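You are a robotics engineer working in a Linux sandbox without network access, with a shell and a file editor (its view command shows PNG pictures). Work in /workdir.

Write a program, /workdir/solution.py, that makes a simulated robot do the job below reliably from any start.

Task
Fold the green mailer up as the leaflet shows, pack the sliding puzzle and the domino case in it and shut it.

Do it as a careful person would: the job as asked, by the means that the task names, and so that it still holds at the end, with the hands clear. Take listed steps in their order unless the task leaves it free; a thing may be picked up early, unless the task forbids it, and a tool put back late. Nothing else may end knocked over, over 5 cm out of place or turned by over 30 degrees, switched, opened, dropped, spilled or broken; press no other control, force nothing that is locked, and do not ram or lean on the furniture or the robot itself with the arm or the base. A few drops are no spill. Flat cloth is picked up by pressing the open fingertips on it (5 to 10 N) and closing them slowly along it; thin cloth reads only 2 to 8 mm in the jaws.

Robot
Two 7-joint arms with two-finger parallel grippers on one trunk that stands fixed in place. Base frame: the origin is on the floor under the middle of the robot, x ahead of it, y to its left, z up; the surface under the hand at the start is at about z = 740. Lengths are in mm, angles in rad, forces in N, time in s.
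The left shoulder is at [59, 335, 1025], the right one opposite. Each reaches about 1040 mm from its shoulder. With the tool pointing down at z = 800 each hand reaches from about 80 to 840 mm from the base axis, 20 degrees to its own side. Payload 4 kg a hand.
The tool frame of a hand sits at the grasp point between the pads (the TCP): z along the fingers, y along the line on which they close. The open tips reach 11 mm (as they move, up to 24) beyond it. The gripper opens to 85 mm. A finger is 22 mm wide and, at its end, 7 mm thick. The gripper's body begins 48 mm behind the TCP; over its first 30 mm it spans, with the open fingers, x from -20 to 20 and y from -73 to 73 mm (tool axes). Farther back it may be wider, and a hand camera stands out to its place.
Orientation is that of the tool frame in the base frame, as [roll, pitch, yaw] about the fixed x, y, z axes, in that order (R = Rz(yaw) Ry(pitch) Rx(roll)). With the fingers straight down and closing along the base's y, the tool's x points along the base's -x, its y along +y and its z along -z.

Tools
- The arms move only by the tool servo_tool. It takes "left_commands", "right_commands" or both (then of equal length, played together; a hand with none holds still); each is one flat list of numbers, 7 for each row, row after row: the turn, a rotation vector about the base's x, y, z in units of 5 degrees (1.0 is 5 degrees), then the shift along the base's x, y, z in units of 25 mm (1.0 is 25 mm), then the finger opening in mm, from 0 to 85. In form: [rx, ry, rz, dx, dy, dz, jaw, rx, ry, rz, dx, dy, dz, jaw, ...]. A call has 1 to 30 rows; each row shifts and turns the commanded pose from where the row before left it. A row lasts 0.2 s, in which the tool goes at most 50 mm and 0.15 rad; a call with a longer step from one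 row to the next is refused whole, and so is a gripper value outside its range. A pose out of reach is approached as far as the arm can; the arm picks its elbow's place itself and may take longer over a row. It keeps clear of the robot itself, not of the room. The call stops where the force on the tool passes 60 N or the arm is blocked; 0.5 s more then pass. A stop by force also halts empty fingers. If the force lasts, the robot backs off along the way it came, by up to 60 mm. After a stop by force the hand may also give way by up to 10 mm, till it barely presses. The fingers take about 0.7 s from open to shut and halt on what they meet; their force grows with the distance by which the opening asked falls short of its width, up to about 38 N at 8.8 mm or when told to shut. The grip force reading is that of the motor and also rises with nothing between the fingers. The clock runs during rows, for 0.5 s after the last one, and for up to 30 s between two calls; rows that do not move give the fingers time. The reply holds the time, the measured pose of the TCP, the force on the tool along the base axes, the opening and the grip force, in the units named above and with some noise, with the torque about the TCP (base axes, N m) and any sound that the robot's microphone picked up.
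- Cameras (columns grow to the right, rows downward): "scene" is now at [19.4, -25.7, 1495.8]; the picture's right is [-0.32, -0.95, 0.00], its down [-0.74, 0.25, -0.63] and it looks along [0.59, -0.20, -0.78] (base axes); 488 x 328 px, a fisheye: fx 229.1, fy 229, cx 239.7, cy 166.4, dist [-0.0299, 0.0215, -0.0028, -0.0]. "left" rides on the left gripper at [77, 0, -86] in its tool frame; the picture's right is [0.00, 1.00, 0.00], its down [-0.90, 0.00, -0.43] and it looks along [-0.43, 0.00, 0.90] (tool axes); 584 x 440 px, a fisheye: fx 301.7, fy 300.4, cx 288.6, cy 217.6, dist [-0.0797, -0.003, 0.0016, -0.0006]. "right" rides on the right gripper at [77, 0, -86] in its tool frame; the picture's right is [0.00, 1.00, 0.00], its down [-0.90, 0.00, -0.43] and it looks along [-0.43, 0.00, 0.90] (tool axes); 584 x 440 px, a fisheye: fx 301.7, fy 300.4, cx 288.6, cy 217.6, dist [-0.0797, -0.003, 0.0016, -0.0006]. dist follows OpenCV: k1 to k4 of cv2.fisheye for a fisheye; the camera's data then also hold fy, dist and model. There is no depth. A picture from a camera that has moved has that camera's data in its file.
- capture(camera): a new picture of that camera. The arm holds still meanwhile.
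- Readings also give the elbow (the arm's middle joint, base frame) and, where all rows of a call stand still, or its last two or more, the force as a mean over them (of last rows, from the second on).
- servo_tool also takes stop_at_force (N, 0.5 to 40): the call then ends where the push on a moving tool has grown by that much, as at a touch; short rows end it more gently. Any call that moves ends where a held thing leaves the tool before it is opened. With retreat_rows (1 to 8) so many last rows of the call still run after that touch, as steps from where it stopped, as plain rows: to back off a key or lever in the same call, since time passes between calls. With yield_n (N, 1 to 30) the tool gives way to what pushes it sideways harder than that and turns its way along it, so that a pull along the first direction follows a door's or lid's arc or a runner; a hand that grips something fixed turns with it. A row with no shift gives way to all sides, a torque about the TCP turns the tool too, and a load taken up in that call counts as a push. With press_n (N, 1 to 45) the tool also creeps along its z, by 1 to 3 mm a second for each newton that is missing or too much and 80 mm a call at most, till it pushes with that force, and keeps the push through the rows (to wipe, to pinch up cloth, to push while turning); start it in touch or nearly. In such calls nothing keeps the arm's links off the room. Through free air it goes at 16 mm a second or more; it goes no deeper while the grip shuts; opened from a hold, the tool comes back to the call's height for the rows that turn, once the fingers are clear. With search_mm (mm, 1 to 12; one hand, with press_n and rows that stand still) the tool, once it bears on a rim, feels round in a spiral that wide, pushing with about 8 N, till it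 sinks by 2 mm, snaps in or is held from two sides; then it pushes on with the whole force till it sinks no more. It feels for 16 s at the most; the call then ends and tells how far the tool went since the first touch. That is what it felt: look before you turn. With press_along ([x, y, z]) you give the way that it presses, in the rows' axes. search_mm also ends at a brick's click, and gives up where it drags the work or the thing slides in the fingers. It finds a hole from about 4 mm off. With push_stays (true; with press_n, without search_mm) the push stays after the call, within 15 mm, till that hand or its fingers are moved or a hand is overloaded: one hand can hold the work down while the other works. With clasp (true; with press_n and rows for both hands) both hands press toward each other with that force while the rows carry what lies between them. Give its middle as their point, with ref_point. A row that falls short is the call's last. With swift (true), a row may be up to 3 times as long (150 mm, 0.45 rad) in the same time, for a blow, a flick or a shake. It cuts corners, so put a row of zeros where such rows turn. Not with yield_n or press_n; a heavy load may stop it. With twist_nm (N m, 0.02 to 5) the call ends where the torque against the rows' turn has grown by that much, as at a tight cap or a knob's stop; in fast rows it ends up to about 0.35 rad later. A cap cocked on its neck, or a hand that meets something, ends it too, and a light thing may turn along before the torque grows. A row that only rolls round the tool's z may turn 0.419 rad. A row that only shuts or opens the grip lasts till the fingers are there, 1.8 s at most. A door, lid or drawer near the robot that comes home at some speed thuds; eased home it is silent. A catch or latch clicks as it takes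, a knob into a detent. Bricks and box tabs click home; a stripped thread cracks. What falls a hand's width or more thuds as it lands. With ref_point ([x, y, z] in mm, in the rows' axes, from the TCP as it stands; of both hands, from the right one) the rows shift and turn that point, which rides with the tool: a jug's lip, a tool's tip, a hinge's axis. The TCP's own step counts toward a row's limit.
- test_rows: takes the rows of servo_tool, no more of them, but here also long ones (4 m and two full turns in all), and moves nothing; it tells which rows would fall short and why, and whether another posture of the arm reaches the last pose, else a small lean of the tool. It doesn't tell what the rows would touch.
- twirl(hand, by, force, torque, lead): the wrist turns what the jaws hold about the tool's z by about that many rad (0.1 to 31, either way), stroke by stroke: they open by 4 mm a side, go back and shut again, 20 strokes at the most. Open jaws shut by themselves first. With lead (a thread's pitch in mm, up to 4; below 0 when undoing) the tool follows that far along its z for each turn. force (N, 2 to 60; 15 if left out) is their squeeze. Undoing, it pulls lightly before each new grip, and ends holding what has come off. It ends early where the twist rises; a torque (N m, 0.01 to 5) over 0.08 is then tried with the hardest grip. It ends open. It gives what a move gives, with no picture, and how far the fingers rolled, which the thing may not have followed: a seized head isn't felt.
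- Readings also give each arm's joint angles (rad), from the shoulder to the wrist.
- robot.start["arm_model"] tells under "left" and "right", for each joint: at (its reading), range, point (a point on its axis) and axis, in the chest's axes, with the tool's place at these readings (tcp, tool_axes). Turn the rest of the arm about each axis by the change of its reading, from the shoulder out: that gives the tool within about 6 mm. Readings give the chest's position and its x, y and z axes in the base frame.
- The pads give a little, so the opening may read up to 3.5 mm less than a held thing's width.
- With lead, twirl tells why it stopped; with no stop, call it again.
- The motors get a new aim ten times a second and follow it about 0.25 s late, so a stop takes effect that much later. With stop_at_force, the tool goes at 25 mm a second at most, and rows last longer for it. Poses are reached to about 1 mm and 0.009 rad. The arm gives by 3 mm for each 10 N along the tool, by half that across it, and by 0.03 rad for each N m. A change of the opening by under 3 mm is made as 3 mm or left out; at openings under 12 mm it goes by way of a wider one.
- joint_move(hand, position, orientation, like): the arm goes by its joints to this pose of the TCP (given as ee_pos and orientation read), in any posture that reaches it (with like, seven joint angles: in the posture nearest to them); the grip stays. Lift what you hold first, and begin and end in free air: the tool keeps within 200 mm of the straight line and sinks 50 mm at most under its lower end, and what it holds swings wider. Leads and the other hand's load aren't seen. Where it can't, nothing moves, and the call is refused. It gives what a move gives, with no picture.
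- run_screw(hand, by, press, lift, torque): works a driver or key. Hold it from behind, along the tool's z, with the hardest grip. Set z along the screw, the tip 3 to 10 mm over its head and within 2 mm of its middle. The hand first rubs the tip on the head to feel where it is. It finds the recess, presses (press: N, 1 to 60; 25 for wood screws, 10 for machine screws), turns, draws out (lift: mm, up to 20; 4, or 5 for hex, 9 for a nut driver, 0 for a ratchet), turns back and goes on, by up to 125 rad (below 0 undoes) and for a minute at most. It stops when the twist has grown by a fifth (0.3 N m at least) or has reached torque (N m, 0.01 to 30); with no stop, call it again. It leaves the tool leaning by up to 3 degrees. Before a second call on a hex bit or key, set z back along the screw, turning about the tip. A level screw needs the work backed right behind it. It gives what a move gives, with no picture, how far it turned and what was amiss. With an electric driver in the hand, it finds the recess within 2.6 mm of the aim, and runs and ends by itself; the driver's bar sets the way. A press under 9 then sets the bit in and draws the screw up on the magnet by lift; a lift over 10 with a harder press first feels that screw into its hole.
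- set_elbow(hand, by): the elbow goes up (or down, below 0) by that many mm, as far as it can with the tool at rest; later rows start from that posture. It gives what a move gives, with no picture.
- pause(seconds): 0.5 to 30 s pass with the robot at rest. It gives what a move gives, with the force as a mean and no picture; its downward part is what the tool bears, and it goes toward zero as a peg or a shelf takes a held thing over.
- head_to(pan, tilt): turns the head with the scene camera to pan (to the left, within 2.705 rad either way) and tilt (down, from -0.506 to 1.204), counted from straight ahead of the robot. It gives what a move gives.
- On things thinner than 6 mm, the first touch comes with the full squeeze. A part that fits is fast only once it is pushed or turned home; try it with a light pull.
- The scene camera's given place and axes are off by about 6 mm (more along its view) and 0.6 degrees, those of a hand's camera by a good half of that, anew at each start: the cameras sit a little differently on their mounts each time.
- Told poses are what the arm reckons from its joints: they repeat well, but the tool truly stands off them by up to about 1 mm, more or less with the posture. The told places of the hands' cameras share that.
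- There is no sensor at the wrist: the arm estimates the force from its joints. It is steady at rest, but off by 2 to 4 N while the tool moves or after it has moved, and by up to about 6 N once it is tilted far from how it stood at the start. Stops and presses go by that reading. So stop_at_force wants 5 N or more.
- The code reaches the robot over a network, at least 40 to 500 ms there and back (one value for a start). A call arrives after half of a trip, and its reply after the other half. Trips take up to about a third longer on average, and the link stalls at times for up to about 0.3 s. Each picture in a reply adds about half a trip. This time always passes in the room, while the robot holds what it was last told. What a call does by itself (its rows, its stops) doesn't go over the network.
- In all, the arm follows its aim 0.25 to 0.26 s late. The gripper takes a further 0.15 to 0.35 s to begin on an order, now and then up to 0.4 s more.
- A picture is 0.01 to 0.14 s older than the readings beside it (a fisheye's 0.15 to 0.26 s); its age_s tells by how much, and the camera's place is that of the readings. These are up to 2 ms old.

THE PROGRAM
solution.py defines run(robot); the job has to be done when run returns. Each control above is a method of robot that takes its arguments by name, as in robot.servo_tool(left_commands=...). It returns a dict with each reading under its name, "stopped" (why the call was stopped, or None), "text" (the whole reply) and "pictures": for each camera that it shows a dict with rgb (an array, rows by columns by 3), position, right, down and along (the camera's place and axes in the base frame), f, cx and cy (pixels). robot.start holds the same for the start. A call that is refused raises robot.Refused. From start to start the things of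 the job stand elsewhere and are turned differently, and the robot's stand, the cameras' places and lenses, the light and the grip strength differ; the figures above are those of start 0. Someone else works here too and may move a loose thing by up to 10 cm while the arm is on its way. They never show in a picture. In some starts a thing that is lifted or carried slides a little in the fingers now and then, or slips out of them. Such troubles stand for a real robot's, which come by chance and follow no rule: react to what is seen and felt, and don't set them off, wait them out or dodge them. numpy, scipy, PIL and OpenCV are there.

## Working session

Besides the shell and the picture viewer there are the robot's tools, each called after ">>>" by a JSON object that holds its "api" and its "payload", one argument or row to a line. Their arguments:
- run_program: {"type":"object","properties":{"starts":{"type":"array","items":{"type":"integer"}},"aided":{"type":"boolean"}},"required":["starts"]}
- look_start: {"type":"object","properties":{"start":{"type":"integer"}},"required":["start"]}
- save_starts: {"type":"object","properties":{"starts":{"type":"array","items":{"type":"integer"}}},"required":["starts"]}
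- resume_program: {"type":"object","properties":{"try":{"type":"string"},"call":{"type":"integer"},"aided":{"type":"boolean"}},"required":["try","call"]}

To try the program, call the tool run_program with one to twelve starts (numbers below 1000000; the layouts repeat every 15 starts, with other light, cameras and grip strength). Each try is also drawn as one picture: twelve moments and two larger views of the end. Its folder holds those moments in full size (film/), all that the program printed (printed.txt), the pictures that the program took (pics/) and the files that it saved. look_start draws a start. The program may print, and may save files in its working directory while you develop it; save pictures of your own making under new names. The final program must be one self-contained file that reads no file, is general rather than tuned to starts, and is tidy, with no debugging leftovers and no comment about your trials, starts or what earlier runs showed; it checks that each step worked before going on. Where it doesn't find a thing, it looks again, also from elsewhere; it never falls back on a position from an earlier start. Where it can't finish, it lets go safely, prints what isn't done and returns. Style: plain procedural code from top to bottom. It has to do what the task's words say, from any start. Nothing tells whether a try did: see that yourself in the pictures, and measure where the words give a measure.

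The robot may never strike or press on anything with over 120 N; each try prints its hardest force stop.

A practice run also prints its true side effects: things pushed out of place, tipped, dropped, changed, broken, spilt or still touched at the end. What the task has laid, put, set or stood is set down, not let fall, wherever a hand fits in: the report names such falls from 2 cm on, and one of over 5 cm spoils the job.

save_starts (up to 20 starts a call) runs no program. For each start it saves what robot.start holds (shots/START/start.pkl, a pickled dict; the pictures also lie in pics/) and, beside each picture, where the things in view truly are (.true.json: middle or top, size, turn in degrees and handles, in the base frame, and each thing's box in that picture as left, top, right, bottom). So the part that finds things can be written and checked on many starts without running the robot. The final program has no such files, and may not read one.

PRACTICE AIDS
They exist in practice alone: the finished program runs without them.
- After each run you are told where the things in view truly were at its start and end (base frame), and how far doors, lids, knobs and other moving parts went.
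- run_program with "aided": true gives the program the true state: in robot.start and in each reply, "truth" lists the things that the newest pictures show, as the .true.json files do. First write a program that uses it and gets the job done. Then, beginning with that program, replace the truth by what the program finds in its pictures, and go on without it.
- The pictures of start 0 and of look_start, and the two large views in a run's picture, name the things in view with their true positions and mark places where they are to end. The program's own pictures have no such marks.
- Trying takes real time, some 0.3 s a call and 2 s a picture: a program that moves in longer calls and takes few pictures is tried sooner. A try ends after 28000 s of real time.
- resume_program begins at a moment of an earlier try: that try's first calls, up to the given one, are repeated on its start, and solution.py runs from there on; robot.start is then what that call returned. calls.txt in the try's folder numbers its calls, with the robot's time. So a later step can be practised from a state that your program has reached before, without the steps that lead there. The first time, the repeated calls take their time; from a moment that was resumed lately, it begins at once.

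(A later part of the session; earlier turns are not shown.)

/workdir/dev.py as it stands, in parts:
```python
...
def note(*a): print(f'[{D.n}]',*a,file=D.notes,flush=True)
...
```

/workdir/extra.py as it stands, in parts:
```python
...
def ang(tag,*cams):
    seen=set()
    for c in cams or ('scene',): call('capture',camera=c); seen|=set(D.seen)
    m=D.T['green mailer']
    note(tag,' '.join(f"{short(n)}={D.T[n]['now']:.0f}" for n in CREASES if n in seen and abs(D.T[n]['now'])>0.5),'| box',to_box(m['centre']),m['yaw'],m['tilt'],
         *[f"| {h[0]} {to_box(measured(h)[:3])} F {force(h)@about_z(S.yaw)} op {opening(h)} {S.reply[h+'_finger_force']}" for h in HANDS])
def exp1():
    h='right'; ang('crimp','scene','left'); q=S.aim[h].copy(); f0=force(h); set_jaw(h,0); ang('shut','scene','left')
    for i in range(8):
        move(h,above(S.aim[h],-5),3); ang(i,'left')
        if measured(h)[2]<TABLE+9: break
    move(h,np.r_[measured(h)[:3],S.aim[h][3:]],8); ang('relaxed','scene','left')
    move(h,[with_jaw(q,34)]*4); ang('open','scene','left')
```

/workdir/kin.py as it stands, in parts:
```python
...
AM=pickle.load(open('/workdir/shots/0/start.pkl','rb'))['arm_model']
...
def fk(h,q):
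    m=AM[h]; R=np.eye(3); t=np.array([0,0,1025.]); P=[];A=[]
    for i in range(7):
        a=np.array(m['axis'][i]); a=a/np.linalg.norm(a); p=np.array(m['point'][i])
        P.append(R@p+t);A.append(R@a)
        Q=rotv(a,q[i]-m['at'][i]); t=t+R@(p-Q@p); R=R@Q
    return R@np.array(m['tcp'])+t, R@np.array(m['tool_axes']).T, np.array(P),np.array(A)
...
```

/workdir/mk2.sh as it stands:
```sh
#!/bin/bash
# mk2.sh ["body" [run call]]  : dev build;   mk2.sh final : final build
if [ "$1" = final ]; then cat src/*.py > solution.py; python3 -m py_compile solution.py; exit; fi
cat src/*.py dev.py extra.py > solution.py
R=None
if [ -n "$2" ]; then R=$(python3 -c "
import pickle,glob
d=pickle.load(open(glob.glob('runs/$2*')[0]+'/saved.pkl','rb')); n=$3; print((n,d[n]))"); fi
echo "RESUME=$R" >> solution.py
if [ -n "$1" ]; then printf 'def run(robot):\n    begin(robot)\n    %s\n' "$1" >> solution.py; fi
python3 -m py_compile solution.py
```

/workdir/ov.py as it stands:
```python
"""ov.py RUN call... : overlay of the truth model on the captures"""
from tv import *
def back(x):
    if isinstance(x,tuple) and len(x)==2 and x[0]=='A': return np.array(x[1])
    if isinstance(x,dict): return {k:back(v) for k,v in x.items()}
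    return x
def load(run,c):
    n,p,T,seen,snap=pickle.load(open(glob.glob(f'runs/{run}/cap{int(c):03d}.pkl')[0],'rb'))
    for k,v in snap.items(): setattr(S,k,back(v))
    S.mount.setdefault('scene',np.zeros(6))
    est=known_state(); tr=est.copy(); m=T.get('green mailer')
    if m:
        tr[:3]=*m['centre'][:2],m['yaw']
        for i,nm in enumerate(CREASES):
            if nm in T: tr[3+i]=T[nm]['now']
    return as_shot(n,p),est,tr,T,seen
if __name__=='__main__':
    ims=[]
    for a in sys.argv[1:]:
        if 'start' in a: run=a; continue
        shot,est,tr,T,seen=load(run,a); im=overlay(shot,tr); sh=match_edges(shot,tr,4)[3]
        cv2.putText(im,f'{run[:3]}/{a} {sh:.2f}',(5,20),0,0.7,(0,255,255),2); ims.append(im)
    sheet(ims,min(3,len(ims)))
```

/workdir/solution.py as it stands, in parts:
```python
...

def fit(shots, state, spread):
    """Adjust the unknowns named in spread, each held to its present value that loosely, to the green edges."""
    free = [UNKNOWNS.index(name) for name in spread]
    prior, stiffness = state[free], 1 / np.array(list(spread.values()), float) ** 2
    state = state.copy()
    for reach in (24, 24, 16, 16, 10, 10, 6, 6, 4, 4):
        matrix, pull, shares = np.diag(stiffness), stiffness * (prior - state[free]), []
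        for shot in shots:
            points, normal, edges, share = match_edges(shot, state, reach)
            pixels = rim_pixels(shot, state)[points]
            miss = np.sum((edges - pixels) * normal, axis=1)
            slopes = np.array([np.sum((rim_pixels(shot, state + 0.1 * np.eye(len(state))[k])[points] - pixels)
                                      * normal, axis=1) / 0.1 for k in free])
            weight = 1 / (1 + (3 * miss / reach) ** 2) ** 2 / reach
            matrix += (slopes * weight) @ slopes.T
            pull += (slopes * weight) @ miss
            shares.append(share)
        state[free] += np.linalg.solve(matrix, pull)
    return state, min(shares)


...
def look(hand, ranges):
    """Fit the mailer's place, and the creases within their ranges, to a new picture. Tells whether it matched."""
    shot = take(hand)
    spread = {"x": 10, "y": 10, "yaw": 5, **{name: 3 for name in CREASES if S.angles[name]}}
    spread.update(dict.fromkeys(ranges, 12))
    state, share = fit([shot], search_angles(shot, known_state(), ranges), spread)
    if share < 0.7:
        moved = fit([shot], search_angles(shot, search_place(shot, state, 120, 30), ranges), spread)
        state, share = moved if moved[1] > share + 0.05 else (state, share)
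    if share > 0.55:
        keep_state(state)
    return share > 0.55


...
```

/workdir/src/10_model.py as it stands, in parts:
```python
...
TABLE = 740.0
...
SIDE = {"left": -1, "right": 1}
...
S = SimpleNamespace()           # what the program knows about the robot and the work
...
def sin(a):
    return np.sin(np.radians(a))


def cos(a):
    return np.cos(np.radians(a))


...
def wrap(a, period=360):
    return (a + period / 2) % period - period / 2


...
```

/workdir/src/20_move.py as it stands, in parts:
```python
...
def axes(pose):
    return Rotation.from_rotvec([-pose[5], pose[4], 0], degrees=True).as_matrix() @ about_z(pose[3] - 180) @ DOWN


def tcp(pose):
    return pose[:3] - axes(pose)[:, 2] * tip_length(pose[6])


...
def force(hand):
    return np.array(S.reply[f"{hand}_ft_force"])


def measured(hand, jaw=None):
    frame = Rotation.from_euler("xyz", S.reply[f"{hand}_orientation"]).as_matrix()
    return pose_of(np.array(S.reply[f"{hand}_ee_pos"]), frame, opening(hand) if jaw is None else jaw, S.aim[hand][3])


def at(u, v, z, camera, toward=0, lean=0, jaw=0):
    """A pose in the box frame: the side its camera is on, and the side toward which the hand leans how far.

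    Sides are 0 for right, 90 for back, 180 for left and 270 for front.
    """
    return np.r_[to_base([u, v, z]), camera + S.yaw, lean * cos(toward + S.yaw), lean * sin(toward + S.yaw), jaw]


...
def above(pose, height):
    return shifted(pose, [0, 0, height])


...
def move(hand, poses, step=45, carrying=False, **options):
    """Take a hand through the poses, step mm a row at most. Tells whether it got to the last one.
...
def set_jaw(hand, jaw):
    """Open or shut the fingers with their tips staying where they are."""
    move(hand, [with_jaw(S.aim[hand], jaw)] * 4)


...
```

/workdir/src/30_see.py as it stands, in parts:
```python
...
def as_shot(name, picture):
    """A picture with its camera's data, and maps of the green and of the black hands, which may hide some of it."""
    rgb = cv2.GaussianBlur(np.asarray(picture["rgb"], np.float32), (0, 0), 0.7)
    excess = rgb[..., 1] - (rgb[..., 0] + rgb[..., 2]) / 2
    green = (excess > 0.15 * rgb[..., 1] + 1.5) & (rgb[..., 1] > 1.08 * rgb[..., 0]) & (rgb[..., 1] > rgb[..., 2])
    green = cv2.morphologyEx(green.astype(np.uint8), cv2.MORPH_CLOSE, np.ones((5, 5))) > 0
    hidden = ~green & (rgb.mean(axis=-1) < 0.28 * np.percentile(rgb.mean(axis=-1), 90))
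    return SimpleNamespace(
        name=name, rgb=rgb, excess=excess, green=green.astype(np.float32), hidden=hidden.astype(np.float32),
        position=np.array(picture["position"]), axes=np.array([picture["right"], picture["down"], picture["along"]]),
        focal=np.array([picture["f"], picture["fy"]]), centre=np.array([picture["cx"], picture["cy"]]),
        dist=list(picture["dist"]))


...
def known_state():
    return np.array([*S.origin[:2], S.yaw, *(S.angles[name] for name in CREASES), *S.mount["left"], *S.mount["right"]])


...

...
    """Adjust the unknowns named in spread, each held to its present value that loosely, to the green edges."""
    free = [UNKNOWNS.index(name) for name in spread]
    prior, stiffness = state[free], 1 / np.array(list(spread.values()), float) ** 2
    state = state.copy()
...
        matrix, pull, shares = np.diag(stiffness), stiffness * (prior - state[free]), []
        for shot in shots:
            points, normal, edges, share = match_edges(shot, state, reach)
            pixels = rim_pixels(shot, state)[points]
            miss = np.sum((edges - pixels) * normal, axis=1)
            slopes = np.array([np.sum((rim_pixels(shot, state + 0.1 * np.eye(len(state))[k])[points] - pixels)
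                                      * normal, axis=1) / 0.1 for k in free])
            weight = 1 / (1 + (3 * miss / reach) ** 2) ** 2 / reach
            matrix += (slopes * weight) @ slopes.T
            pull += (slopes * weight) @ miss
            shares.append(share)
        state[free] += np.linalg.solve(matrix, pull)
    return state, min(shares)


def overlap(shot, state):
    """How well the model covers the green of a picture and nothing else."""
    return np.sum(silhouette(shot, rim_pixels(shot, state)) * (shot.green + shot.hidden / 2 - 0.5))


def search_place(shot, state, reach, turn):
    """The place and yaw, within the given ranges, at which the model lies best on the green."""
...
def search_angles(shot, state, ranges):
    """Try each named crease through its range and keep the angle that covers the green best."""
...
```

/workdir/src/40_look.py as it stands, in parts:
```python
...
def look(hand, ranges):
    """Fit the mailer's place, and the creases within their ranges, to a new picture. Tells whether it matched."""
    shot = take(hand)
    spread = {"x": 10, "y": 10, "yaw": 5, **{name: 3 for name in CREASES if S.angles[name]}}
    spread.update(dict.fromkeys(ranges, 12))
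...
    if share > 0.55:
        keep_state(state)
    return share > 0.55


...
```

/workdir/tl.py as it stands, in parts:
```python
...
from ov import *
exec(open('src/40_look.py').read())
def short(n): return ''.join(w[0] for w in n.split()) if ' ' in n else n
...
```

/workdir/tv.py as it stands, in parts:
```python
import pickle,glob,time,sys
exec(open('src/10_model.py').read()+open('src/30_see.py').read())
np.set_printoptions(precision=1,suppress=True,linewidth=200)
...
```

View /workdir/v/m.png

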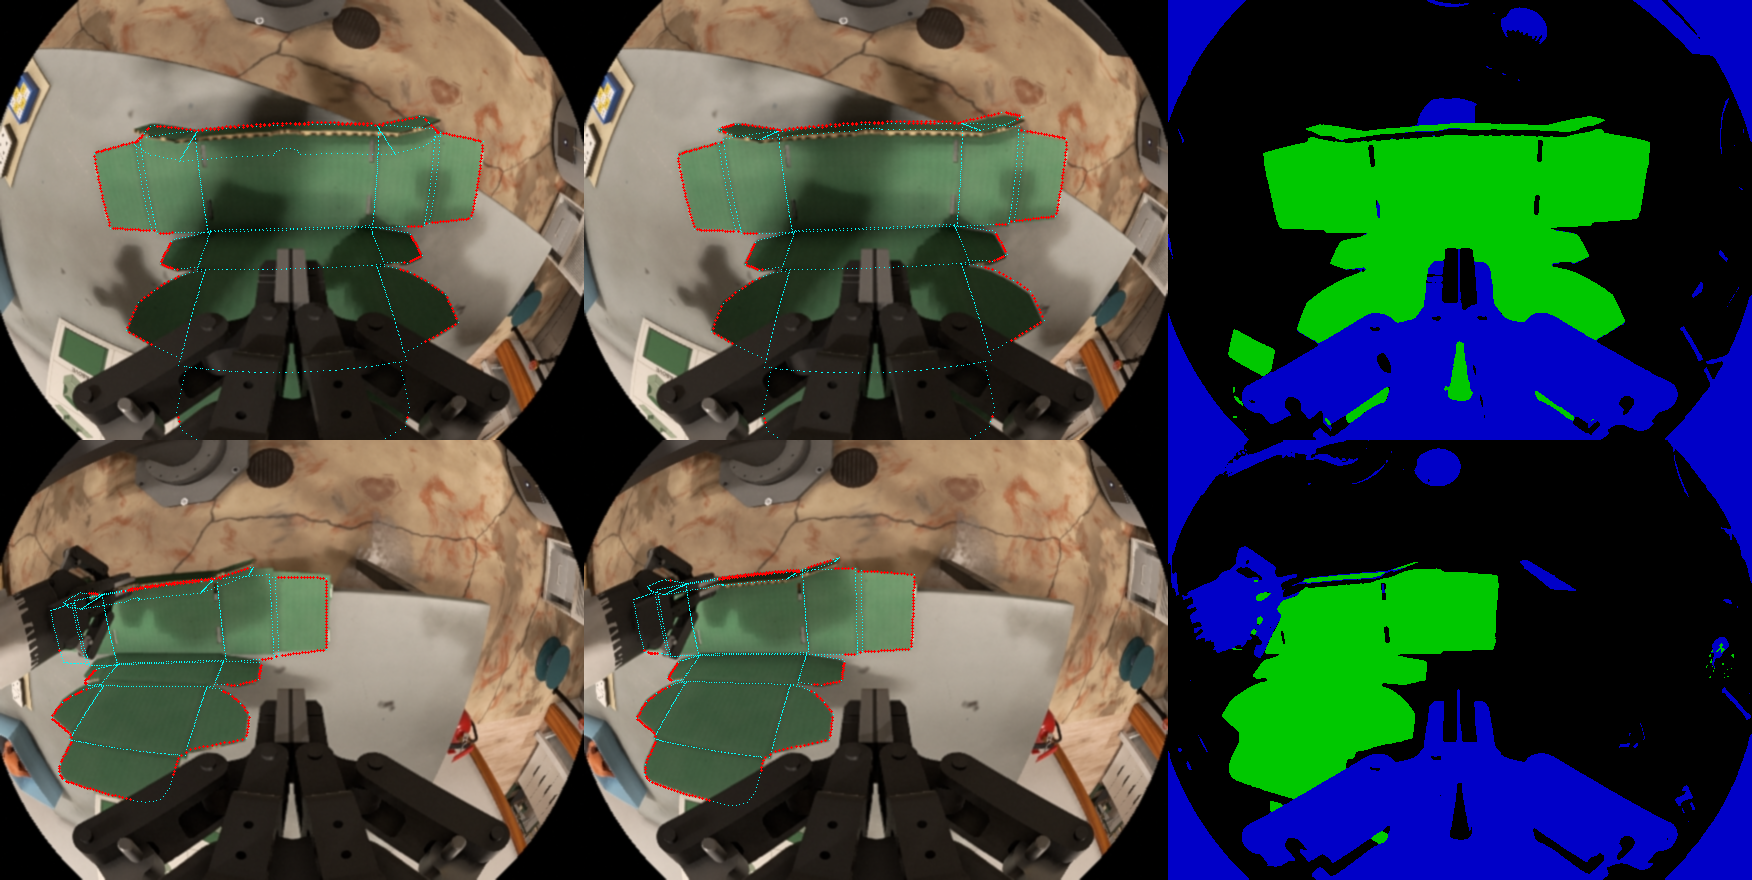

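```bash
cd /workdir && python3 - <<'E'
p='src/30_see.py'; s=open(p).read()
s=s.replace('''    hidden = ~green & (rgb''','''    green = cv2.morphologyEx(green.astype(np.uint8), cv2.MORPH_CLOSE, np.ones((6, 6))[:5, :5]) > 0
    hidden = ~green & (rgb'''.replace("np.ones((6, 6))[:5, :5]","np.ones((5, 5))"))
s=s.replace('''def fit(shots, state, spread):''','''def fit(shots, state, spread, widest=24):''')
s=s.replace('''    for reach in (24, 24, 16, 16, 10, 10, 6, 6, 4, 4):''','''    for reach in np.minimum([24, 24, 16, 16, 10, 10, 6, 6, 4, 4], widest):''')
open(p,'w').write(s)
p='src/40_look.py'; s=open(p).read()
a=s.index('    state, share = fit([shot], search_angles(shot, known_state(), ranges), spread)'); b=s.index('    if share > 0.55:')
s=s[:a]+'''    starts = (known_state(), search_angles(shot, known_state(), ranges))
    fits = [fit([shot], start, spread, widest) for start in starts for widest in (8, 24)]
    if max(share for _, share in fits) < 0.75:
        fits.append(fit([shot], search_angles(shot, search_place(shot, starts[1], 120, 30), ranges), spread))
    state, share = max(fits, key=lambda found: overlap(shot, found[0]) + 1500 * found[1])
'''+s[b:]
open(p,'w').write(s)
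E
python3 tl.py
```

```text
045_start4 24 True 0.99/0.98 0.2s [ 0.6  0.6 -0.5] 
045_start4 50 True 0.98/0.84 0.2s [ 0.5  0.9 -0.9] 
045_start4 66 True 0.99/0.87 0.3s [-0.   1.1 -0.8] bw=37/37
045_start4 85 True 1.00/0.83 0.3s [ 0.5  0.4 -0.8] bw=85/86 lbe=-12/-12 rbe=-12/-13
045_start4 104 True 0.99/0.93 0.4s [ 0.9  0.5 -0.6] fw=88/88 bw=84/84 lfe=-15/-15 lbe=-11/-12 rfe=-14/-15 rbe=-12/-13
045_start4 109 True 0.90/0.77 0.4s [ 0.5  0.7 -0.6] fw=87/88 bw=85/84 lfe=-15/-15 lbe=-12/-12 rfe=-15/-15 rbe=-10/-13
045_start4 115 True 0.83/0.84 0.4s [-0.3  0.1 -0.4] fw=91/90 bw=80/81 lfe=-14/-15 lbe=-11/-12 rfe=-14/-15 rbe=-12/-13
045_start4 117 True 0.86/0.87 0.6s [-0.7  0.  -0.3] fw=93/90 bw=80/80 lfe=-14/-15 lbe=-10/-12 rfe=-12/-15 rbe=-12/-13
045_start4 119 True 0.75/0.76 0.6s [-2.5  0.7 -0.5] fw=92/90 bw=80/80 lfe=-13/-15 lbe=-10/-12 lw=2/1 rfe=-13/-15 rbe=-12/-13
045_start0 24 True 0.97/0.97 0.2s [-1.3 -0.1  0.3] 
045_start0 58 True 0.94/0.95 0.3s [-1.4  0.3 -0.1] 
045_start0 93 True 1.00/1.00 0.2s [-0.5 -0.1  0.1] bw=86/86 lbe=-13/-13 rbe=-12/-13
045_start0 112 True 1.00/0.99 0.3s [-0.5  0.4  0.6] fw=87/89 bw=84/84 lfe=-16/-19 lbe=-13/-13 rfe=-16/-19 rbe=-13/-13
045_start0 117 True 0.95/0.72 0.3s [-0.4  2.1  0.5] fw=88/89 bw=84/84 lfe=-19/-19 lbe=-13/-13 rfe=-19/-19 rbe=-12/-13
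045_start0 123 True 0.89/0.80 0.3s [ 1.8 -0.   0.8] fw=91/90 bw=82/82 lfe=-19/-19 lbe=-13/-13 rfe=-20/-19 rbe=-12/-13
045_start0 137 True 0.90/0.92 0.3s [ 1.7 -0.4  0.5] fw=91/90 bw=74/73 lfe=92/92 lbe=93/92 rfe=-19/-19 rbe=-13/-13
045_start0 149 True 0.80/0.73 0.3s [-0.6  0.3  0.5] fw=91/89 bw=73/74 lfe=92/92 lbe=92/92 rfe=-20/-19 rbe=-13/-13
045_start0 166 True 0.75/0.62 0.5s [-2.8  0.7  0.2] fw=90/90 bw=73/74 lfe=92/92 lbe=93/92 rfe=92/95 rbe=92/90
045_start0 193 True 0.66/0.41 0.6s [-2.2  3.   0.1] fw=90/90 bw=81/82 lfe=92/92 lbe=94/92 rfe=92/90 rbe=92/88 row=51/0 rwt=59/38 riw=89/66
045_start0 195 True 0.71/0.80 0.6s [-1.6  1.1  0.2] fw=90/90 bw=81/82 lfe=92/92 lbe=93/92 rfe=92/90 rbe=92/88 row=51/51 rwt=96/38 riw=90/66
045_start0 210 True 0.66/0.62 0.6s [-1.9  1.5  0.1] fw=90/90 bw=81/81 lfe=92/92 lbe=94/92 rfe=92/90 rbe=92/87 row=51/51 rwt=82/38 riw=72/70
```

```bash
cd /workdir && python3 lg.py 045_start0 176 192 right | cut -c1-260; cat runs/046_start0/notes.txt | cut -c1-300
```

```text
176 servo raise_right_wall>sweep t=398.4 | r [ 94.  -36.3  51.1] aim [ 93.3 -36.5  50.9] F [ 2.7 -2.3  0. ] op 0.0/0 j [-0.1, 1.3, -1.0, 2.3, 3.0, 0.8, 0.1] el [458.0, -369.0, 1157.0]
177 pause raise_right_wall>wait t=402.0 | r [ 93.9 -36.7  50.9] aim [ 93.3 -36.5  50.9] F [ 2.7 -1.8  0.5] op 0.0/0 j [-0.1, 1.3, -1.0, 2.3, 3.0, 0.8, 0.1] el [458.0, -369.0, 1157.0]
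178 servo fold_side_wall>raise_right_wall t=403.8 | r [160.1 -40.   45.2] aim [160. -40.  45.] F [ 0.6 -1.4  1.1] op 0.0/0 j [-0.5, 1.5, -1.1, 2.2, 2.9, 0.2, 0.4] el [425.0, -532.0, 1080.0]
179 servo fold_side_wall>roll_wall t=405.0 | r [187.8  -4.2  68.5] aim [187.4  -4.   68.3] F [-0.2 -2.1  0.8] op 19.9/20 j [-0.7, 1.6, -1.1, 2.0, 2.8, -0.3, 0.7] el [384.0, -598.0, 1007.0]
180 servo fold_side_wall>roll_wall t=409.9 | r [66.6 -4.7 46. ] aim [67.2 -4.  44.7] F [ 0.2 -0.2  3.1] op 55.9/56 j [0.7, 0.8, -0.1, 1.7, 2.4, -0.5, -0.1] el [294.0, -153.0, 1326.0]
181 servo fold_side_wall>roll_wall t=412.0 | r [75.4 -4.1 15.7] aim [74.8 -4.  15. ] F [2.4 1.5 3. ] op 30.0/30 j [1.1, 1.0, 0.5, 1.3, 2.7, -1.0, -0.6] el [217.0, -23.0, 1266.0]
182 servo fold_side_wall>roll_wall t=414.9 | r [85.2 -4.1 15.6] aim [84.9 -4.  15. ] F [0.9 1.7 0. ] op 10.3/9 j [1.1, 0.9, 0.5, 1.3, 2.7, -1.0, -0.5] el [216.0, -27.0, 1271.0] !! stopped in row 9 (right hand): the held thing left the tool; the commanded pose 
183 servo roll_wall>set_jaw t=416.4 | r [85.5 -4.1 15.4] aim [85.2 -4.1 15.6] F [ 1.9  1.3 -0.1] op 9.2/5 j [1.1, 0.9, 0.5, 1.3, 2.7, -1.0, -0.5] el [216.0, -27.0, 1271.0]
184 servo roll_wall>bear_down t=417.4 | r [85.3 -4.  15.2] aim [85.8 -4.3 10.6] F [2.4 0.1 7.6] op 9.2/5 j [1.1, 0.9, 0.5, 1.3, 2.7, -1.0, -0.5] el [217.0, -27.0, 1271.0]
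185 servo roll_wall>bear_down t=418.4 | r [85.3 -4.  15.2] aim [86.6 -5.2  5.6] F [ 3.5 -0.1 14.8] op 9.2/5 j [1.1, 0.9, 0.5, 1.3, 2.7, -1.0, -0.5] el [216.0, -27.0, 1272.0]
186 servo roll_wall>bear_down t=419.4 | r [85.6 -3.9 14. ] aim [88.2 -6.3  0.6] F [ 4.  -1.1 18.8] op 9.2/5 j [1.1, 0.9, 0.5, 1.4, 2.7, -0.9, -0.5] el [216.0, -27.0, 1272.0]
187 servo roll_wall>bear_down t=420.5 | r [85.6 -3.4 10.4] aim [89.9 -7.9 -4.4] F [ 0.   1.9 19.2] op 9.2/5 j [1.1, 0.9, 0.5, 1.4, 2.7, -0.9, -0.5] el [215.0, -26.0, 1271.0]
188 servo fold_side_wall>roll_wall t=421.7 | r [85.8 -3.2  9.9] aim [85.6 -3.4 10.4] F [ 1.7 -0.4  0.8] op 9.2/5 j [1.1, 0.9, 0.5, 1.3, 2.7, -1.0, -0.5] el [217.0, -25.0, 1268.0]
189 servo fold_side_wall>roll_wall t=423.2 | r [84.8 -3.7 15.4] aim [84.9 -4.  15. ] F [-0.6 -0.3  1.2] op 34.4/34 j [1.1, 0.9, 0.5, 1.3, 2.7, -1.0, -0.5] el [215.0, -25.0, 1270.0]
190 servo fold_side_wall>roll_wall t=424.2 | r [ 85.5  -4.5 100. ] aim [ 84.9  -4.  100. ] F [0.3 0.3 0. ] op 34.4/34 j [1.1, 0.8, 0.5, 1.3, 2.7, -1.1, -0.6] el [196.0, -49.0, 1307.0]
191 servo roll_wall>set_jaw t=426.2 | r [85.  -3.4 99.9] aim [ 84.9  -4.  100. ] F [1.  1.3 0. ] op 0.0/0 j [1.1, 0.8, 0.5, 1.3, 2.7, -1.1, -0.6] el [197.0, -49.0, 1307.0]
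192 servo fold_side_walls>fold_side_wall t=428.2 | r [170.1 -29.2 170.2] aim [170. -30. 170.] F [-0.  -0.6  0.7] op 0.0/0 j [1.0, 0.5, 0.4, 1.7, 2.6, -0.9, -0.3] el [172.0, -178.0, 1401.0]
[184] crimp fw=90 bw=82 lfe=92 lbe=92 rfe=90 rbe=90 row=90 rwt=67 riw=113 | box [0.7 2.8 2. ] -89.0 0 | l [-22.6 -53.2  30.4] F [ 0.4 -0.9 -0.1] op 2.9 32.7 | r [85.3 -4.1 15.7] F [0.9 1.7 0. ] op 10.3 1.2
[187] shut fw=90 bw=82 lfe=92 lbe=92 rfe=90 rbe=90 row=90 rwt=67 riw=113 | box [0.7 2.8 2. ] -89.0 0 | l [-22.7 -53.4  30.4] F [-1.  -1.2  0. ] op 2.9 32.7 | r [85.5 -4.2 15.5] F [2.  1.4 0. ] op 9.2 15.4
[189] 0 fw=90 bw=82 lfe=92 lbe=92 rfe=90 rbe=90 row=90 rwt=67 riw=113 | box [0.7 2.8 2. ] -89.0 0 | l [-22.8 -53.4  30.2] F [-1.6 -1.  -0.6] op 2.9 33.3 | r [85.4 -4.1 15.3] F [ 4.4 -1.4  8.5] op 9.2 15.5
[191] 1 fw=90 bw=82 lfe=92 lbe=92 rfe=90 rbe=90 row=90 rwt=67 riw=113 | box [0.7 2.8 2. ] -89.0 0 | l [-22.8 -53.4  30.2] F [-1.8 -0.4 -0.5] op 2.9 32.9 | r [85.3 -4.  15.3] F [ 6.8 -3.6 16.6] op 9.2 15.8
[193] 2 fw=90 bw=82 lfe=92 lbe=92 rfe=90 rbe=90 row=90 rwt=68 riw=112 | box [0.7 2.8 2. ] -89.0 0 | l [-22.8 -53.5  30.3] F [-1.8 -0.4 -1.8] op 2.9 33.0 | r [85.5 -3.  12.1] F [ 7.8 -3.1 19.4] op 9.2 37.0
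[195] 3 fw=90 bw=82 lfe=92 lbe=92 rfe=90 rbe=90 row=90 rwt=68 riw=112 | box [-0.3  2.8  2. ] -89.0 0 | l [-23.  -53.5  30.3] F [-1.9 -0.1 -1.9] op 3.1 32.9 | r [85.3 -2.9 12.1] F [ 9.8 -5.5 24.6] op 9.2 36.8
[197] 4 fw=90 bw=82 lfe=92 lbe=92 rfe=90 rbe=90 row=90 rwt=68 riw=112 | box [-0.3  2.8  2. ] -89.0 0 | l [-23.1 -53.3  30.4] F [-3.   0.1 -0.9] op 3.1 33.0 | r [85.2 -2.8 12. ] F [10.7 -7.4 33.8] op 9.2 37.2
[199] 5 fw=90 bw=82 lfe=92 lbe=92 rfe=90 rbe=90 row=90 rwt=70 riw=110 | box [-0.3  2.8  2. ] -89.0 0 | l [-23.3 -53.   30.2] F [-3.5  0.4 -1. ] op 3.1 33.1 | r [85.  -2.5 11.8] F [13.2 -9.4 41.6] op 9.2 37.6
[201] 6 fw=90 bw=82 lfe=92 lbe=92 rfe=90 rbe=90 row=90 rwt=72 riw=108 | box [-0.3  2.8  2. ] -89.0 0 | l [-23.5 -52.8  30.3] F [-3.8  0.7 -1. ] op 3.1 32.9 | r [84.4 -1.5  7.6] F [14.6 -8.7 43.7] op 9.2 37.4
[204] relaxed fw=90 bw=82 lfe=92 lbe=92 rfe=90 rbe=90 row=90 rwt=73 riw=107 | box [0.7 2.8 2. ] -89.0 0 | l [-22.6 -53.   30.4] F [-1. -1.  1.] op 3.1 33.0 | r [85.6 -1.7  7.7] F [ 2.8  0.  -0.2] op 9.2 37.8
[207] open fw=90 bw=82 lfe=92 lbe=92 rfe=90 rbe=90 row=90 rwt=71 riw=108 | box [0.7 2.8 2. ] -89.0 0 | l [-22.4 -53.3  30. ] F [-0.5 -1.9 -0.1] op 2.9 32.8 | r [85.4 -4.  16.2] F [ 0.5  0.7 -0.8] op 34.0 0.1
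```

```bash
cd /workdir && python3 - <<'E'
s=open('extra.py').read()
s=s[:s.index('def exp1')]+'''def exp1():
    h='right'; s=1; q=S.aim[h].copy(); f0=force(h)
    move(h,at(85*s,28,30,270,270,40,9.2),6); ang('lean','scene','left'); note(S.reply['right_joint angles'],S.reply['right_elbow'])
    f0=force(h); set_jaw(h,6)
    for i in range(9):
        move(h,above(S.aim[h],-5),3); ang(i,'left')
        if measured(h)[2]<TABLE+14 or force(h)[2]>48 or S.clicks: break
    move(h,np.r_[measured(h)[:3],S.aim[h][3:]],8); ang('relaxed','scene','left')
    set_jaw(h,34); ang('open','scene','left')
'''
open('extra.py','w').write(s)
E
./mk2.sh "exp1()" 045_start0 182
```

```text
(no output)
```

>>> {"api": "resume_program", "payload": {
  "try": "045_start0",
  "call": 182,
  "aided": true
}}

```text
start 0: the program ran to its end; ended at 439 s after 28 calls; force stops 0; side effects: order box front is still touched; order box right inner is still touched; picture: runs/047_start0/film.png
truly, at the start (base frame, mm): green mailer middle [533.0, 84.0, 741.0], turned -123.0 degrees; sliding puzzle middle [554.0, -200.0, 754.0], turned 170.0 degrees; green mailer inside top [536.0, 82.0, 743.0], turned -123.0 degrees; domino case middle [528.0, -302.0, 754.0], turned 163.0 degrees; order board middle [540.0, -253.0, 742.0], turned 166.0 degrees; green mailer left front ear middle [521.0, 221.0, 741.0], turned to -0.0 degrees (shut 90.0, open 0.0); green mailer front wall middle [461.0, 131.0, 741.0], turned to 0.0 degrees (shut 90.0, open 0.0); green mailer left outer wall middle [598.0, 184.0, 741.0], turned to -0.0 degrees (shut 90.0, open 0.0); green mailer left wall top middle [617.0, 214.0, 741.0], turned to 0.0 degrees (shut 90.0, open 0.0); green mailer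 left inner wall middle [636.0, 242.0, 741.0], turned to 0.0 degrees (shut 90.0, open 0.0); green mailer right inner wall middle [430.0, -75.0, 741.0], turned to 0.0 degrees (shut 90.0, open 0.0); green mailer right back ear middle [544.0, -54.0, 741.0], turned to 0.0 degrees (shut 90.0, open 0.0); green mailer right lid wing middle [621.0, -93.0, 741.0], turned to 0.0 degrees (shut 90.0, open 0.0); green mailer right wall top middle [448.0, -46.0, 741.0], turned to 0.0 degrees (shut 90.0, open 0.0); green mailer left back ear middle [663.0, 129.0, 741.0], turned to 0.0 degrees (shut 90.0, open 0.0); green mailer right front ear middle [402.0, 39.0, 741.0], turned to -0.0 degrees (shut 90.0, open 0.0)
truly, at the end (base frame, mm): green mailer middle [439.0, 191.0, 753.0], turned -91.0 degrees; sliding puzzle middle [554.0, -200.0, 754.0], turned 170.0 degrees; green mailer inside top [443.0, 191.0, 754.0], turned -91.0 degrees; domino case middle [528.0, -302.0, 754.0], turned 163.0 degrees; green mailer right wall top middle [435.0, 111.0, 827.0], turned to 50.1 degrees (shut 90.0, open 0.0); green mailer right inner wall middle [436.0, 129.0, 802.0], turned to 96.5 degrees (shut 90.0, open 0.0); green mailer right outer wall middle [436.0, 106.0, 794.0], turned to 87.7 degrees (shut 90.0, open 0.0); green mailer front wall middle [383.0, 195.0, 781.0], turned to 91.4 degrees (shut 90.0, open 0.0); green mailer right front ear middle [407.0, 110.0, 790.0], turned to 89.7 degrees (shut 90.0, open 0.0); green mailer left front ear middle [409.0, 278.0, 771.0], turned to 91.6 degrees (shut 90.0, open 0.0); green mailer right lid wing middle [504.0, 104.0, 881.0], turned to 0.1 degrees (shut 90.0, open 0.0); green mailer back wall middle [496.0, 194.0, 787.0], turned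 to 81.7 degrees (shut 90.0, open 0.0); green mailer left back ear middle [473.0, 278.0, 778.0], turned to 91.7 degrees (shut 90.0, open 0.0); green mailer left outer wall middle [440.0, 311.0, 743.0], turned to 6.4 degrees (shut 90.0, open 0.0); green mailer lid middle [505.0, 204.0, 870.0], turned to -0.5 degrees (shut 90.0, open 0.0); green mailer left wall top middle [440.0, 346.0, 743.0], turned to 1.0 degrees (shut 90.0, open 0.0)
truly, parts that move: green mailer left front ear turns from 90 (shut) to 0 (open) degrees: -0 at the start, -0 to 91.6 on the way, 91.6 at the end; green mailer front wall turns from 90 (shut) to 0 (open) degrees: 0 at the start, 0 to 91.4 on the way, 91.4 at the end; green mailer left outer wall turns from 90 (shut) to 0 (open) degrees: -0 at the start, -0 to 9.9 on the way, 6.4 at the end; green mailer left wall top turns from 90 (shut) to 0 (open) degrees: 0 at the start, 0 to 1 on the way, 1 at the end; green mailer left inner wall turns from 90 (shut) to 0 (open) degrees: 0 at the start, 0 to 0 on the way, 0 at the end; green mailer right inner wall turns from 90 (shut) to 0 (open) degrees: 0 at the start, 0 to 119.6 on the way, 96.5 at the end; green mailer right back ear turns from 90 (shut) to 0 (open) degrees: 0 at the start, 0 to 90 on the way, 89.6 at the end; green mailer right lid wing turns from 90 (shut) to 0 (open) degrees: 0 at the start, 0 to 0.1 on the way, 0.1 at the end
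```

```bash
cd /workdir && cat $(ls -d runs/* | tail -1)/notes.txt | cut -c1-260
```

```text
[183]   ! exp1 stopped in row 9 (right hand): the held thing left the tool; the commanded pose is now the measured one
[185] lean fw=90 bw=82 lfe=92 lbe=92 low=1 rfe=90 rbe=90 row=90 rwt=60 riw=120 | box [0.7 2.8 2. ] -89.0 0 | l [-22.3 -53.1  30.6] F [ 1.2 -0.6  1.8] op 2.9 33.1 | r [85.9 28.1 31.1] F [-1.9 -0.2 -0.8] op 10.3 0.8
[185] [1.714, 2.07, 2.302, 1.778, 1.269, -1.63, -0.227] [23.1, 36.0, 819.0]
[188] 0 fw=90 bw=82 lfe=92 lbe=92 low=1 rfe=90 rbe=90 row=90 rwt=60 riw=119 | box [0.7 2.8 2. ] -89.0 0 | l [-22.6 -53.1  30.3] F [ 0.1 -1.1 -0.4] op 2.9 32.8 | r [86.  28.2 30.4] F [1.8 0.1 6.3] op 9.2 14.7
[190] 1 fw=90 bw=82 lfe=92 lbe=92 low=1 rfe=90 rbe=90 row=90 rwt=61 riw=119 | box [0.7 2.8 2. ] -89.0 0 | l [-22.6 -53.2  30.3] F [-0.1 -0.8 -0.7] op 2.9 32.9 | r [85.9 28.3 30.4] F [ 3.8 -0.4 13.9] op 9.2 14.7
[192] 2 fw=90 bw=82 lfe=92 lbe=92 low=1 rfe=90 rbe=90 row=90 rwt=61 riw=119 | box [0.7 2.8 2. ] -89.0 0 | l [-22.6 -53.2  30.3] F [-0.1 -0.7 -0.7] op 2.9 32.5 | r [85.9 28.3 30.3] F [ 3.9 -0.5 13.9] op 9.2 15.1
[194] 3 fw=90 bw=82 lfe=92 lbe=92 low=1 rfe=90 rbe=90 row=90 rwt=61 riw=118 | box [0.7 2.8 2. ] -89.0 0 | l [-22.6 -53.2  30.3] F [-0.4 -0.9 -0.4] op 2.9 32.2 | r [85.8 28.3 30.3] F [ 3.7 -0.4 13.8] op 9.2 14.5
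[196] 4 fw=90 bw=82 lfe=92 lbe=92 low=1 rfe=90 rbe=90 row=90 rwt=61 riw=118 | box [0.7 2.8 2. ] -89.0 0 | l [-22.6 -53.2  30.3] F [-0.4 -0.9 -0.4] op 2.9 33.0 | r [85.8 28.3 30.3] F [ 3.9 -0.3 13.8] op 9.2 14.9
[198] 5 fw=90 bw=82 lfe=92 lbe=92 low=1 rfe=90 rbe=90 row=90 rwt=61 riw=118 | box [0.7 2.8 2. ] -89.0 0 | l [-22.6 -53.2  30.3] F [-0.3 -0.9 -0.5] op 2.9 32.8 | r [85.8 28.3 30.3] F [ 3.6 -0.3 13.9] op 9.2 14.7
[200] 6 fw=90 bw=82 lfe=92 lbe=92 low=1 rfe=90 rbe=90 row=90 rwt=61 riw=118 | box [0.7 2.8 2. ] -89.0 0 | l [-22.6 -53.2  30.3] F [-0.3 -0.8 -0.4] op 2.9 33.1 | r [85.8 28.3 30.3] F [ 3.6 -0.2 13.9] op 9.2 14.7
[202] 7 fw=90 bw=82 lfe=92 lbe=92 low=1 rfe=90 rbe=90 row=90 rwt=61 riw=118 | box [0.7 2.8 2. ] -89.0 0 | l [-22.7 -53.3  30.3] F [-0.4 -0.9 -0.3] op 2.9 32.8 | r [85.7 28.3 30.3] F [ 3.6 -0.1 13.8] op 9.2 15.0
[204] 8 fw=90 bw=82 lfe=92 lbe=92 low=1 rfe=90 rbe=90 row=90 rwt=61 riw=118 | box [0.7 2.8 2. ] -89.0 0 | l [-22.7 -53.3  30.3] F [-0.8 -1.1 -0.3] op 2.9 33.5 | r [85.7 28.3 30.3] F [ 3.5 -0.2 13.9] op 9.2 14.2
[207] relaxed fw=91 bw=82 lfe=92 lbe=92 low=10 lwt=1 rfe=90 rbe=90 row=90 rwt=53 riw=120 | box [ 8.8  6.6 19. ] -90.0 11 | l [-20.5 -49.8  37.4] F [ 1.1 -3.8 18.2] op 3.1 32.9 | r [86.3 28.5 64. ] F [ -0.7   2.  -16.9] op 14.8 28.8
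[210] open fw=91 bw=82 lfe=92 lbe=92 low=6 lwt=1 rfe=90 row=88 rwt=50 riw=96 | box [ 8.8  5.6 13. ] -91.0 7 | l [-20.4 -50.2  34.4] F [ 4.8 -0.3  9. ] op 3.1 32.5 | r [86.  27.6 66.3] F [-1.7  0.5  0.9] op 34.4 0.8
```

```bash
cd /workdir && python3 lg.py 047_start0 183 210 right | grep servo | cut -c1-300; awk '/^== 191 /,/^== 192 /' runs/047_start0/log.txt | cut -c1-400; awk '/^== 183 /,/^== 184 /' runs/047_start0/log.txt | head -5| cut -c1-400
```

```text
183 servo exp1 t=421.3 | r [85.9 28.1 31.1] aim [85.9 28.1 31.1] F [-1.9 -0.2 -0.8] op 10.3/9 j [1.7, 2.1, 2.3, 1.8, 1.3, -1.6, -0.2] el [23.0, 36.0, 819.0] !! stopped in row 9 (right hand): the held thing left the tool; the commanded pose is now 
186 servo exp1>set_jaw t=423.1 | r [86.1 28.2 30.9] aim [85.9 28.1 31.1] F [ 0.8  0.2 -1. ] op 9.2/6 j [1.7, 2.1, 2.3, 1.8, 1.3, -1.6, -0.2] el [23.0, 36.0, 820.0]
187 servo exp1 t=424.2 | r [86.  28.2 30.4] aim [85.9 28.1 26.1] F [1.8 0.1 6.3] op 9.2/6 j [1.7, 2.1, 2.3, 1.8, 1.3, -1.6, -0.2] el [23.0, 36.0, 819.0]
189 servo exp1 t=425.4 | r [85.9 28.3 30.4] aim [85.9 28.1 21.1] F [ 3.8 -0.4 13.9] op 9.2/6 j [1.7, 2.1, 2.3, 1.8, 1.3, -1.6, -0.2] el [21.0, 34.0, 817.0]
191 servo exp1 t=426.6 | r [85.9 28.3 30.3] aim [85.9 28.1 16.1] F [ 3.9 -0.5 13.9] op 9.2/6 j [1.7, 2.1, 2.3, 1.8, 1.3, -1.6, -0.2] el [21.0, 34.0, 817.0]
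193 servo exp1 t=427.8 | r [85.8 28.3 30.3] aim [85.9 28.1 11.1] F [ 3.7 -0.4 13.8] op 9.2/6 j [1.7, 2.1, 2.3, 1.8, 1.3, -1.6, -0.2] el [21.0, 34.0, 817.0]
195 servo exp1 t=429.0 | r [85.8 28.3 30.3] aim [85.9 28.1  6.1] F [ 3.9 -0.3 13.8] op 9.2/6 j [1.7, 2.1, 2.3, 1.8, 1.3, -1.6, -0.2] el [21.0, 34.0, 817.0]
197 servo exp1 t=430.2 | r [85.8 28.3 30.3] aim [85.9 28.1  1.1] F [ 3.6 -0.3 13.9] op 9.2/6 j [1.7, 2.1, 2.3, 1.8, 1.3, -1.6, -0.2] el [21.0, 34.0, 817.0]
199 servo exp1 t=431.4 | r [85.8 28.3 30.3] aim [85.9 28.1 -3.9] F [ 3.6 -0.2 13.9] op 9.2/6 j [1.7, 2.1, 2.3, 1.8, 1.3, -1.6, -0.2] el [21.0, 34.0, 817.0]
201 servo exp1 t=432.7 | r [85.7 28.3 30.3] aim [85.9 28.1 -8.9] F [ 3.6 -0.1 13.8] op 9.2/6 j [1.7, 2.1, 2.3, 1.8, 1.3, -1.6, -0.2] el [21.0, 34.0, 817.0]
203 servo exp1 t=433.9 | r [85.7 28.3 30.3] aim [ 85.9  28.1 -13.9] F [ 3.5 -0.2 13.9] op 9.2/6 j [1.7, 2.1, 2.3, 1.8, 1.3, -1.6, -0.2] el [21.0, 34.0, 817.0]
205 servo exp1 t=436.4 | r [86.3 28.5 64. ] aim [85.7 28.3 30.3] F [ -0.7   2.  -16.9] op 14.8/6 j [1.7, 2.0, 2.3, 1.8, 1.3, -1.6, -0.2] el [22.0, 50.0, 847.0]
208 servo exp1>set_jaw t=438.3 | r [86.  27.6 66.3] aim [85.7 28.3 30.3] F [-1.7  0.5  0.9] op 34.4/34 j [1.7, 2.0, 2.3, 1.8, 1.3, -1.6, -0.2] el [23.0, 51.0, 850.0]
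== 191 servo_tool exp1 {'right_commands': [0.0, 0.0, 0.0, 0.0, 0.0, -0.1, 6.0, 0.0, 0.0, 0.0, 0.0, 0.0, -0.1, 6.0]}
t: 426.6
left_ee_pos: [379.4, 228.5, 793.3]
left_orientation: [-3.142, 0.311, 1.583]
left_ft_force: [-0.7, 0.1, -0.7]
left_wrist_torque: [0.1, -0.31, 0.11]
left_opening: 2.9
left_finger_force: 32.5
left_joint angles: [-0.391, 0.625, -0.555, 2.257, 0.009, 0.309, -1.662]
left_elbow: [283.1, 428.8, 1367.9]
right_ee_pos: [447.5, 113.9, 788.7]
right_orientation: [3.129, 0.709, -3.131]
right_ft_force: [-0.4, -3.9, 13.9]
right_wrist_torque: [-0.28, -0.24, 0.02]
right_opening: 9.2
right_finger_force: 15.1
right_joint angles: [1.721, 2.075, 2.299, 1.78, 1.271, -1.618, -0.237]
right_elbow: [21.0, 34.0, 817.0]
right joints allow a turn about the tool's z of: [0.0, 0.0]
chest position: [-0.3, 0.1, 1025.0]
chest axes: [[1.0, 0.0, 0.0002], [0.0, 1.0, 0.0001], [-0.0002, -0.0001, 1.0]]
head pan, tilt: [-0.328, 0.892]
== 192 capture exp1>ang {'camera': 'left'}
== 183 servo_tool exp1 {'right_commands': [0.019090616017790652, -0.8886838612072265, -1.989841599630175e-17, 0.06692631349852035, 0.0009931572
t: 421.3
left_ee_pos: [379.5, 228.3, 793.5]
left_orientation: [3.14, 0.316, 1.579]
left_ft_force: [-0.6, -1.2, 1.8]
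```

```bash
cd /workdir && cat > tk.py <<'E'
"""IK family by elbow swivel"""
from kin import *
exec(open('src/10_model.py').read()+open('src/20_move.py').read())
np.set_printoptions(precision=2,suppress=True,linewidth=200)
def swivel_of(h,P):
    s,e,w=P[1],P[3],P[5]; n=(w-s)/np.linalg.norm(w-s); up=np.array([0,0,1.])-n[2]*n; up/=np.linalg.norm(up); out=np.cross(n,up)*SIDE[h]
    return np.degrees(np.arctan2((e-s)@out,(e-s)@up))
def solve(h,pose,sw,q0):
    q=np.array(q0,float); p,R=tcp(pose),axes(pose)
    def err(q):
        x,Q,P,A=fk(h,q); return np.r_[(p-x)/300,Rot.from_matrix(R@Q.T).as_rotvec(),np.radians(wrap(sw-swivel_of(h,P)))]
    for _ in range(40):
        e=err(q)
        if abs(e).max()<1e-3: return q
        J=np.array([(e-err(q+1e-4*np.eye(7)[k]))/1e-4 for k in range(7)]).T
        dq=J.T@np.linalg.solve(J@J.T+1e-4*np.eye(7),e); q=q+dq*min(1,0.4/abs(dq).max())
def family(h,pose,sws=(-20,0,20,40,60,80)):
    lo,hi=np.array(AM[h]['range']).T; out=[]
    for sw in sws:
        q=solve(h,pose,sw,[0,0.6,-0.8,1.5,0.4,1.2,2.4])
        if q is None: out.append((sw,None)); continue
        if q[1]<0: q=q*[1,-1,1,1,1,1,1]+[np.pi,0,np.pi,0,0,0,0]
        q=(q+np.pi)%(2*np.pi)-np.pi
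        if q[5]<0: q=((q*[1,1,1,1,1,-1,1]+[0,0,0,0,np.pi,0,np.pi])+np.pi)%(2*np.pi)-np.pi
        out.append((sw,q))
    return out
def table(h,poses,sws=(-20,0,20,40,60)):
    for tag,p in poses:
        print(f'{str(tag):22}',' | '.join(f'{sw}: '+('-' if q is None else ' '.join(f'{a:5.2f}' for a in q[4:])) for sw,q in family(h,p,sws)))
if __name__=='__main__':
    print(AM['right']['range'],AM['left']['range'])
    S.origin=np.array([435,200,740.]); S.yaw=-90
    for h in ('right','left'):
        s=SIDE[h]; keys=[(185, 78, 76, 20),(122, 90, 74, 46),(66, 94, 52, 62),(42, 57, 26, 56),(80.3, 15, 0, 9.2)]
        P=[(k,at(s*(k[0]+k[3]/2*cos(k[2])),-4,k[1]-k[3]/2*sin(k[2]),270,90-90*s,k[2],k[3])) for k in keys]
        P+=[(('fwd',a),at(85*s,20,20,270,270,a,9)) for a in (15,30,40)]
        table(h,P)
E
python3 tk.py
```

```text
[[-3.05433, 3.05433], [-2.19911, 2.19911], [-3.05433, 3.05433], [0.03491, 2.53073], [-3.05433, 3.05433], [-2.04204, 2.04204], [-3.05433, 3.05433]] [[-3.05433, 3.05433], [-2.19911, 2.19911], [-3.05433, 3.05433], [0.03491, 2.53073], [-3.05433, 3.05433], [-2.04204, 2.04204], [-3.05433, 3.05433]]
(185, 78, 76, 20)      -20: -1.74  1.68 -1.58 | 0: -1.63  1.35 -1.54 | 20: -1.52  1.02 -1.54 | 40: -1.37  0.69 -1.59 | 60: -1.07  0.38 -1.80
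(122, 90, 74, 46)      -20: -1.89  1.63 -1.68 | 0: -1.79  1.31 -1.59 | 20: -1.70  0.98 -1.52 | 40: -1.61  0.66 -1.48 | 60: -1.48  0.33 -1.49
(66, 94, 52, 62)       -20: -1.83  1.13 -2.09 | 0: -1.76  0.81 -2.00 | 20: -1.69  0.49 -1.91 | 40: -1.67  0.17 -1.80 | 60:  1.71  0.15  1.24
(42, 57, 26, 56)       -20: -1.21  0.75 -2.90 | 0: -0.81  0.50  3.12 | 20: -0.03  0.38  2.48 | 40:  0.77  0.49  1.81 | 60:  1.21  0.73  1.52
(80.3, 15, 0, 9.2)     -20: -0.45  0.96  2.58 | 0: -0.02  0.90  2.28 | 20:  0.41  0.95  1.98 | 40:  0.79  1.09  1.75 | 60:  1.11  1.28  1.59
('fwd', 15)            -20: -0.25  0.66  2.38 | 0:  0.32  0.67  1.94 | 20:  0.80  0.81  1.60 | 40:  1.14  1.03  1.41 | 60:  1.41  1.29  1.32
('fwd', 30)            -20:  0.27  0.40  1.79 | 0:  0.92  0.57  1.27 | 20:  1.27  0.83  1.06 | 40:  1.51  1.12  1.00 | 60:  1.71  1.41  1.00
('fwd', 40)            -20:  0.86  0.38  1.12 | 0:  1.29  0.65  0.83 | 20:  1.52  0.95  0.76 | 40:  1.70  1.25  0.77 | 60:  1.87  1.54  0.83
(185, 78, 76, 20)      -20: -0.95  1.87 -1.69 | 0: -0.76  1.67 -1.87 | 20: -0.53  1.51 -2.08 | 40: -0.27  1.40 -2.32 | 60:  0.01  1.36 -2.59
(122, 90, 74, 46)      -20: -1.01  1.76 -1.64 | 0: -0.83  1.53 -1.81 | 20: -0.60  1.34 -2.03 | 40: -0.32  1.20 -2.30 | 60: -0.01  1.15 -2.61
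(66, 94, 52, 62)       -20: -1.06  1.40 -1.72 | 0: -0.87  1.14 -1.91 | 20: -0.58  0.92 -2.19 | 40: -0.18  0.80 -2.58 | 60:  0.28  0.81 -3.03
(42, 57, 26, 56)       -20: -1.05  0.96 -1.98 | 0: -0.76  0.69 -2.26 | 20: -0.23  0.53 -2.78 | 40:  0.44  0.56  2.86 | 60:  0.89  0.77  2.43
(80.3, 15, 0, 9.2)     -20: -0.70  0.57 -2.58 | 0: -0.03  0.45  3.06 | 20:  0.66  0.56  2.38 | 40:  1.05  0.81  2.03 | 60:  1.25  1.11  1.86
('fwd', 15)            -20: -1.47  0.33 -1.83 | 0:  0.53  0.04  2.48 | 20:  1.50  0.37  1.54 | 40:  1.58  0.72  1.51 | 60:  1.63  1.06  1.51
('fwd', 30)            -20: -2.70  0.63 -0.67 | 0:  3.00  0.58 -0.06 | 20:  2.52  0.71  0.48 | 40:  2.25  0.96  0.81 | 60:  2.11  1.25  1.02
('fwd', 40)            -20: -2.98  1.12 -0.51 | 0:  3.00  1.11 -0.15 | 20:  2.74  1.21  0.19 | 40:  2.54  1.37  0.49 | 60:  2.40  1.58  0.74
```

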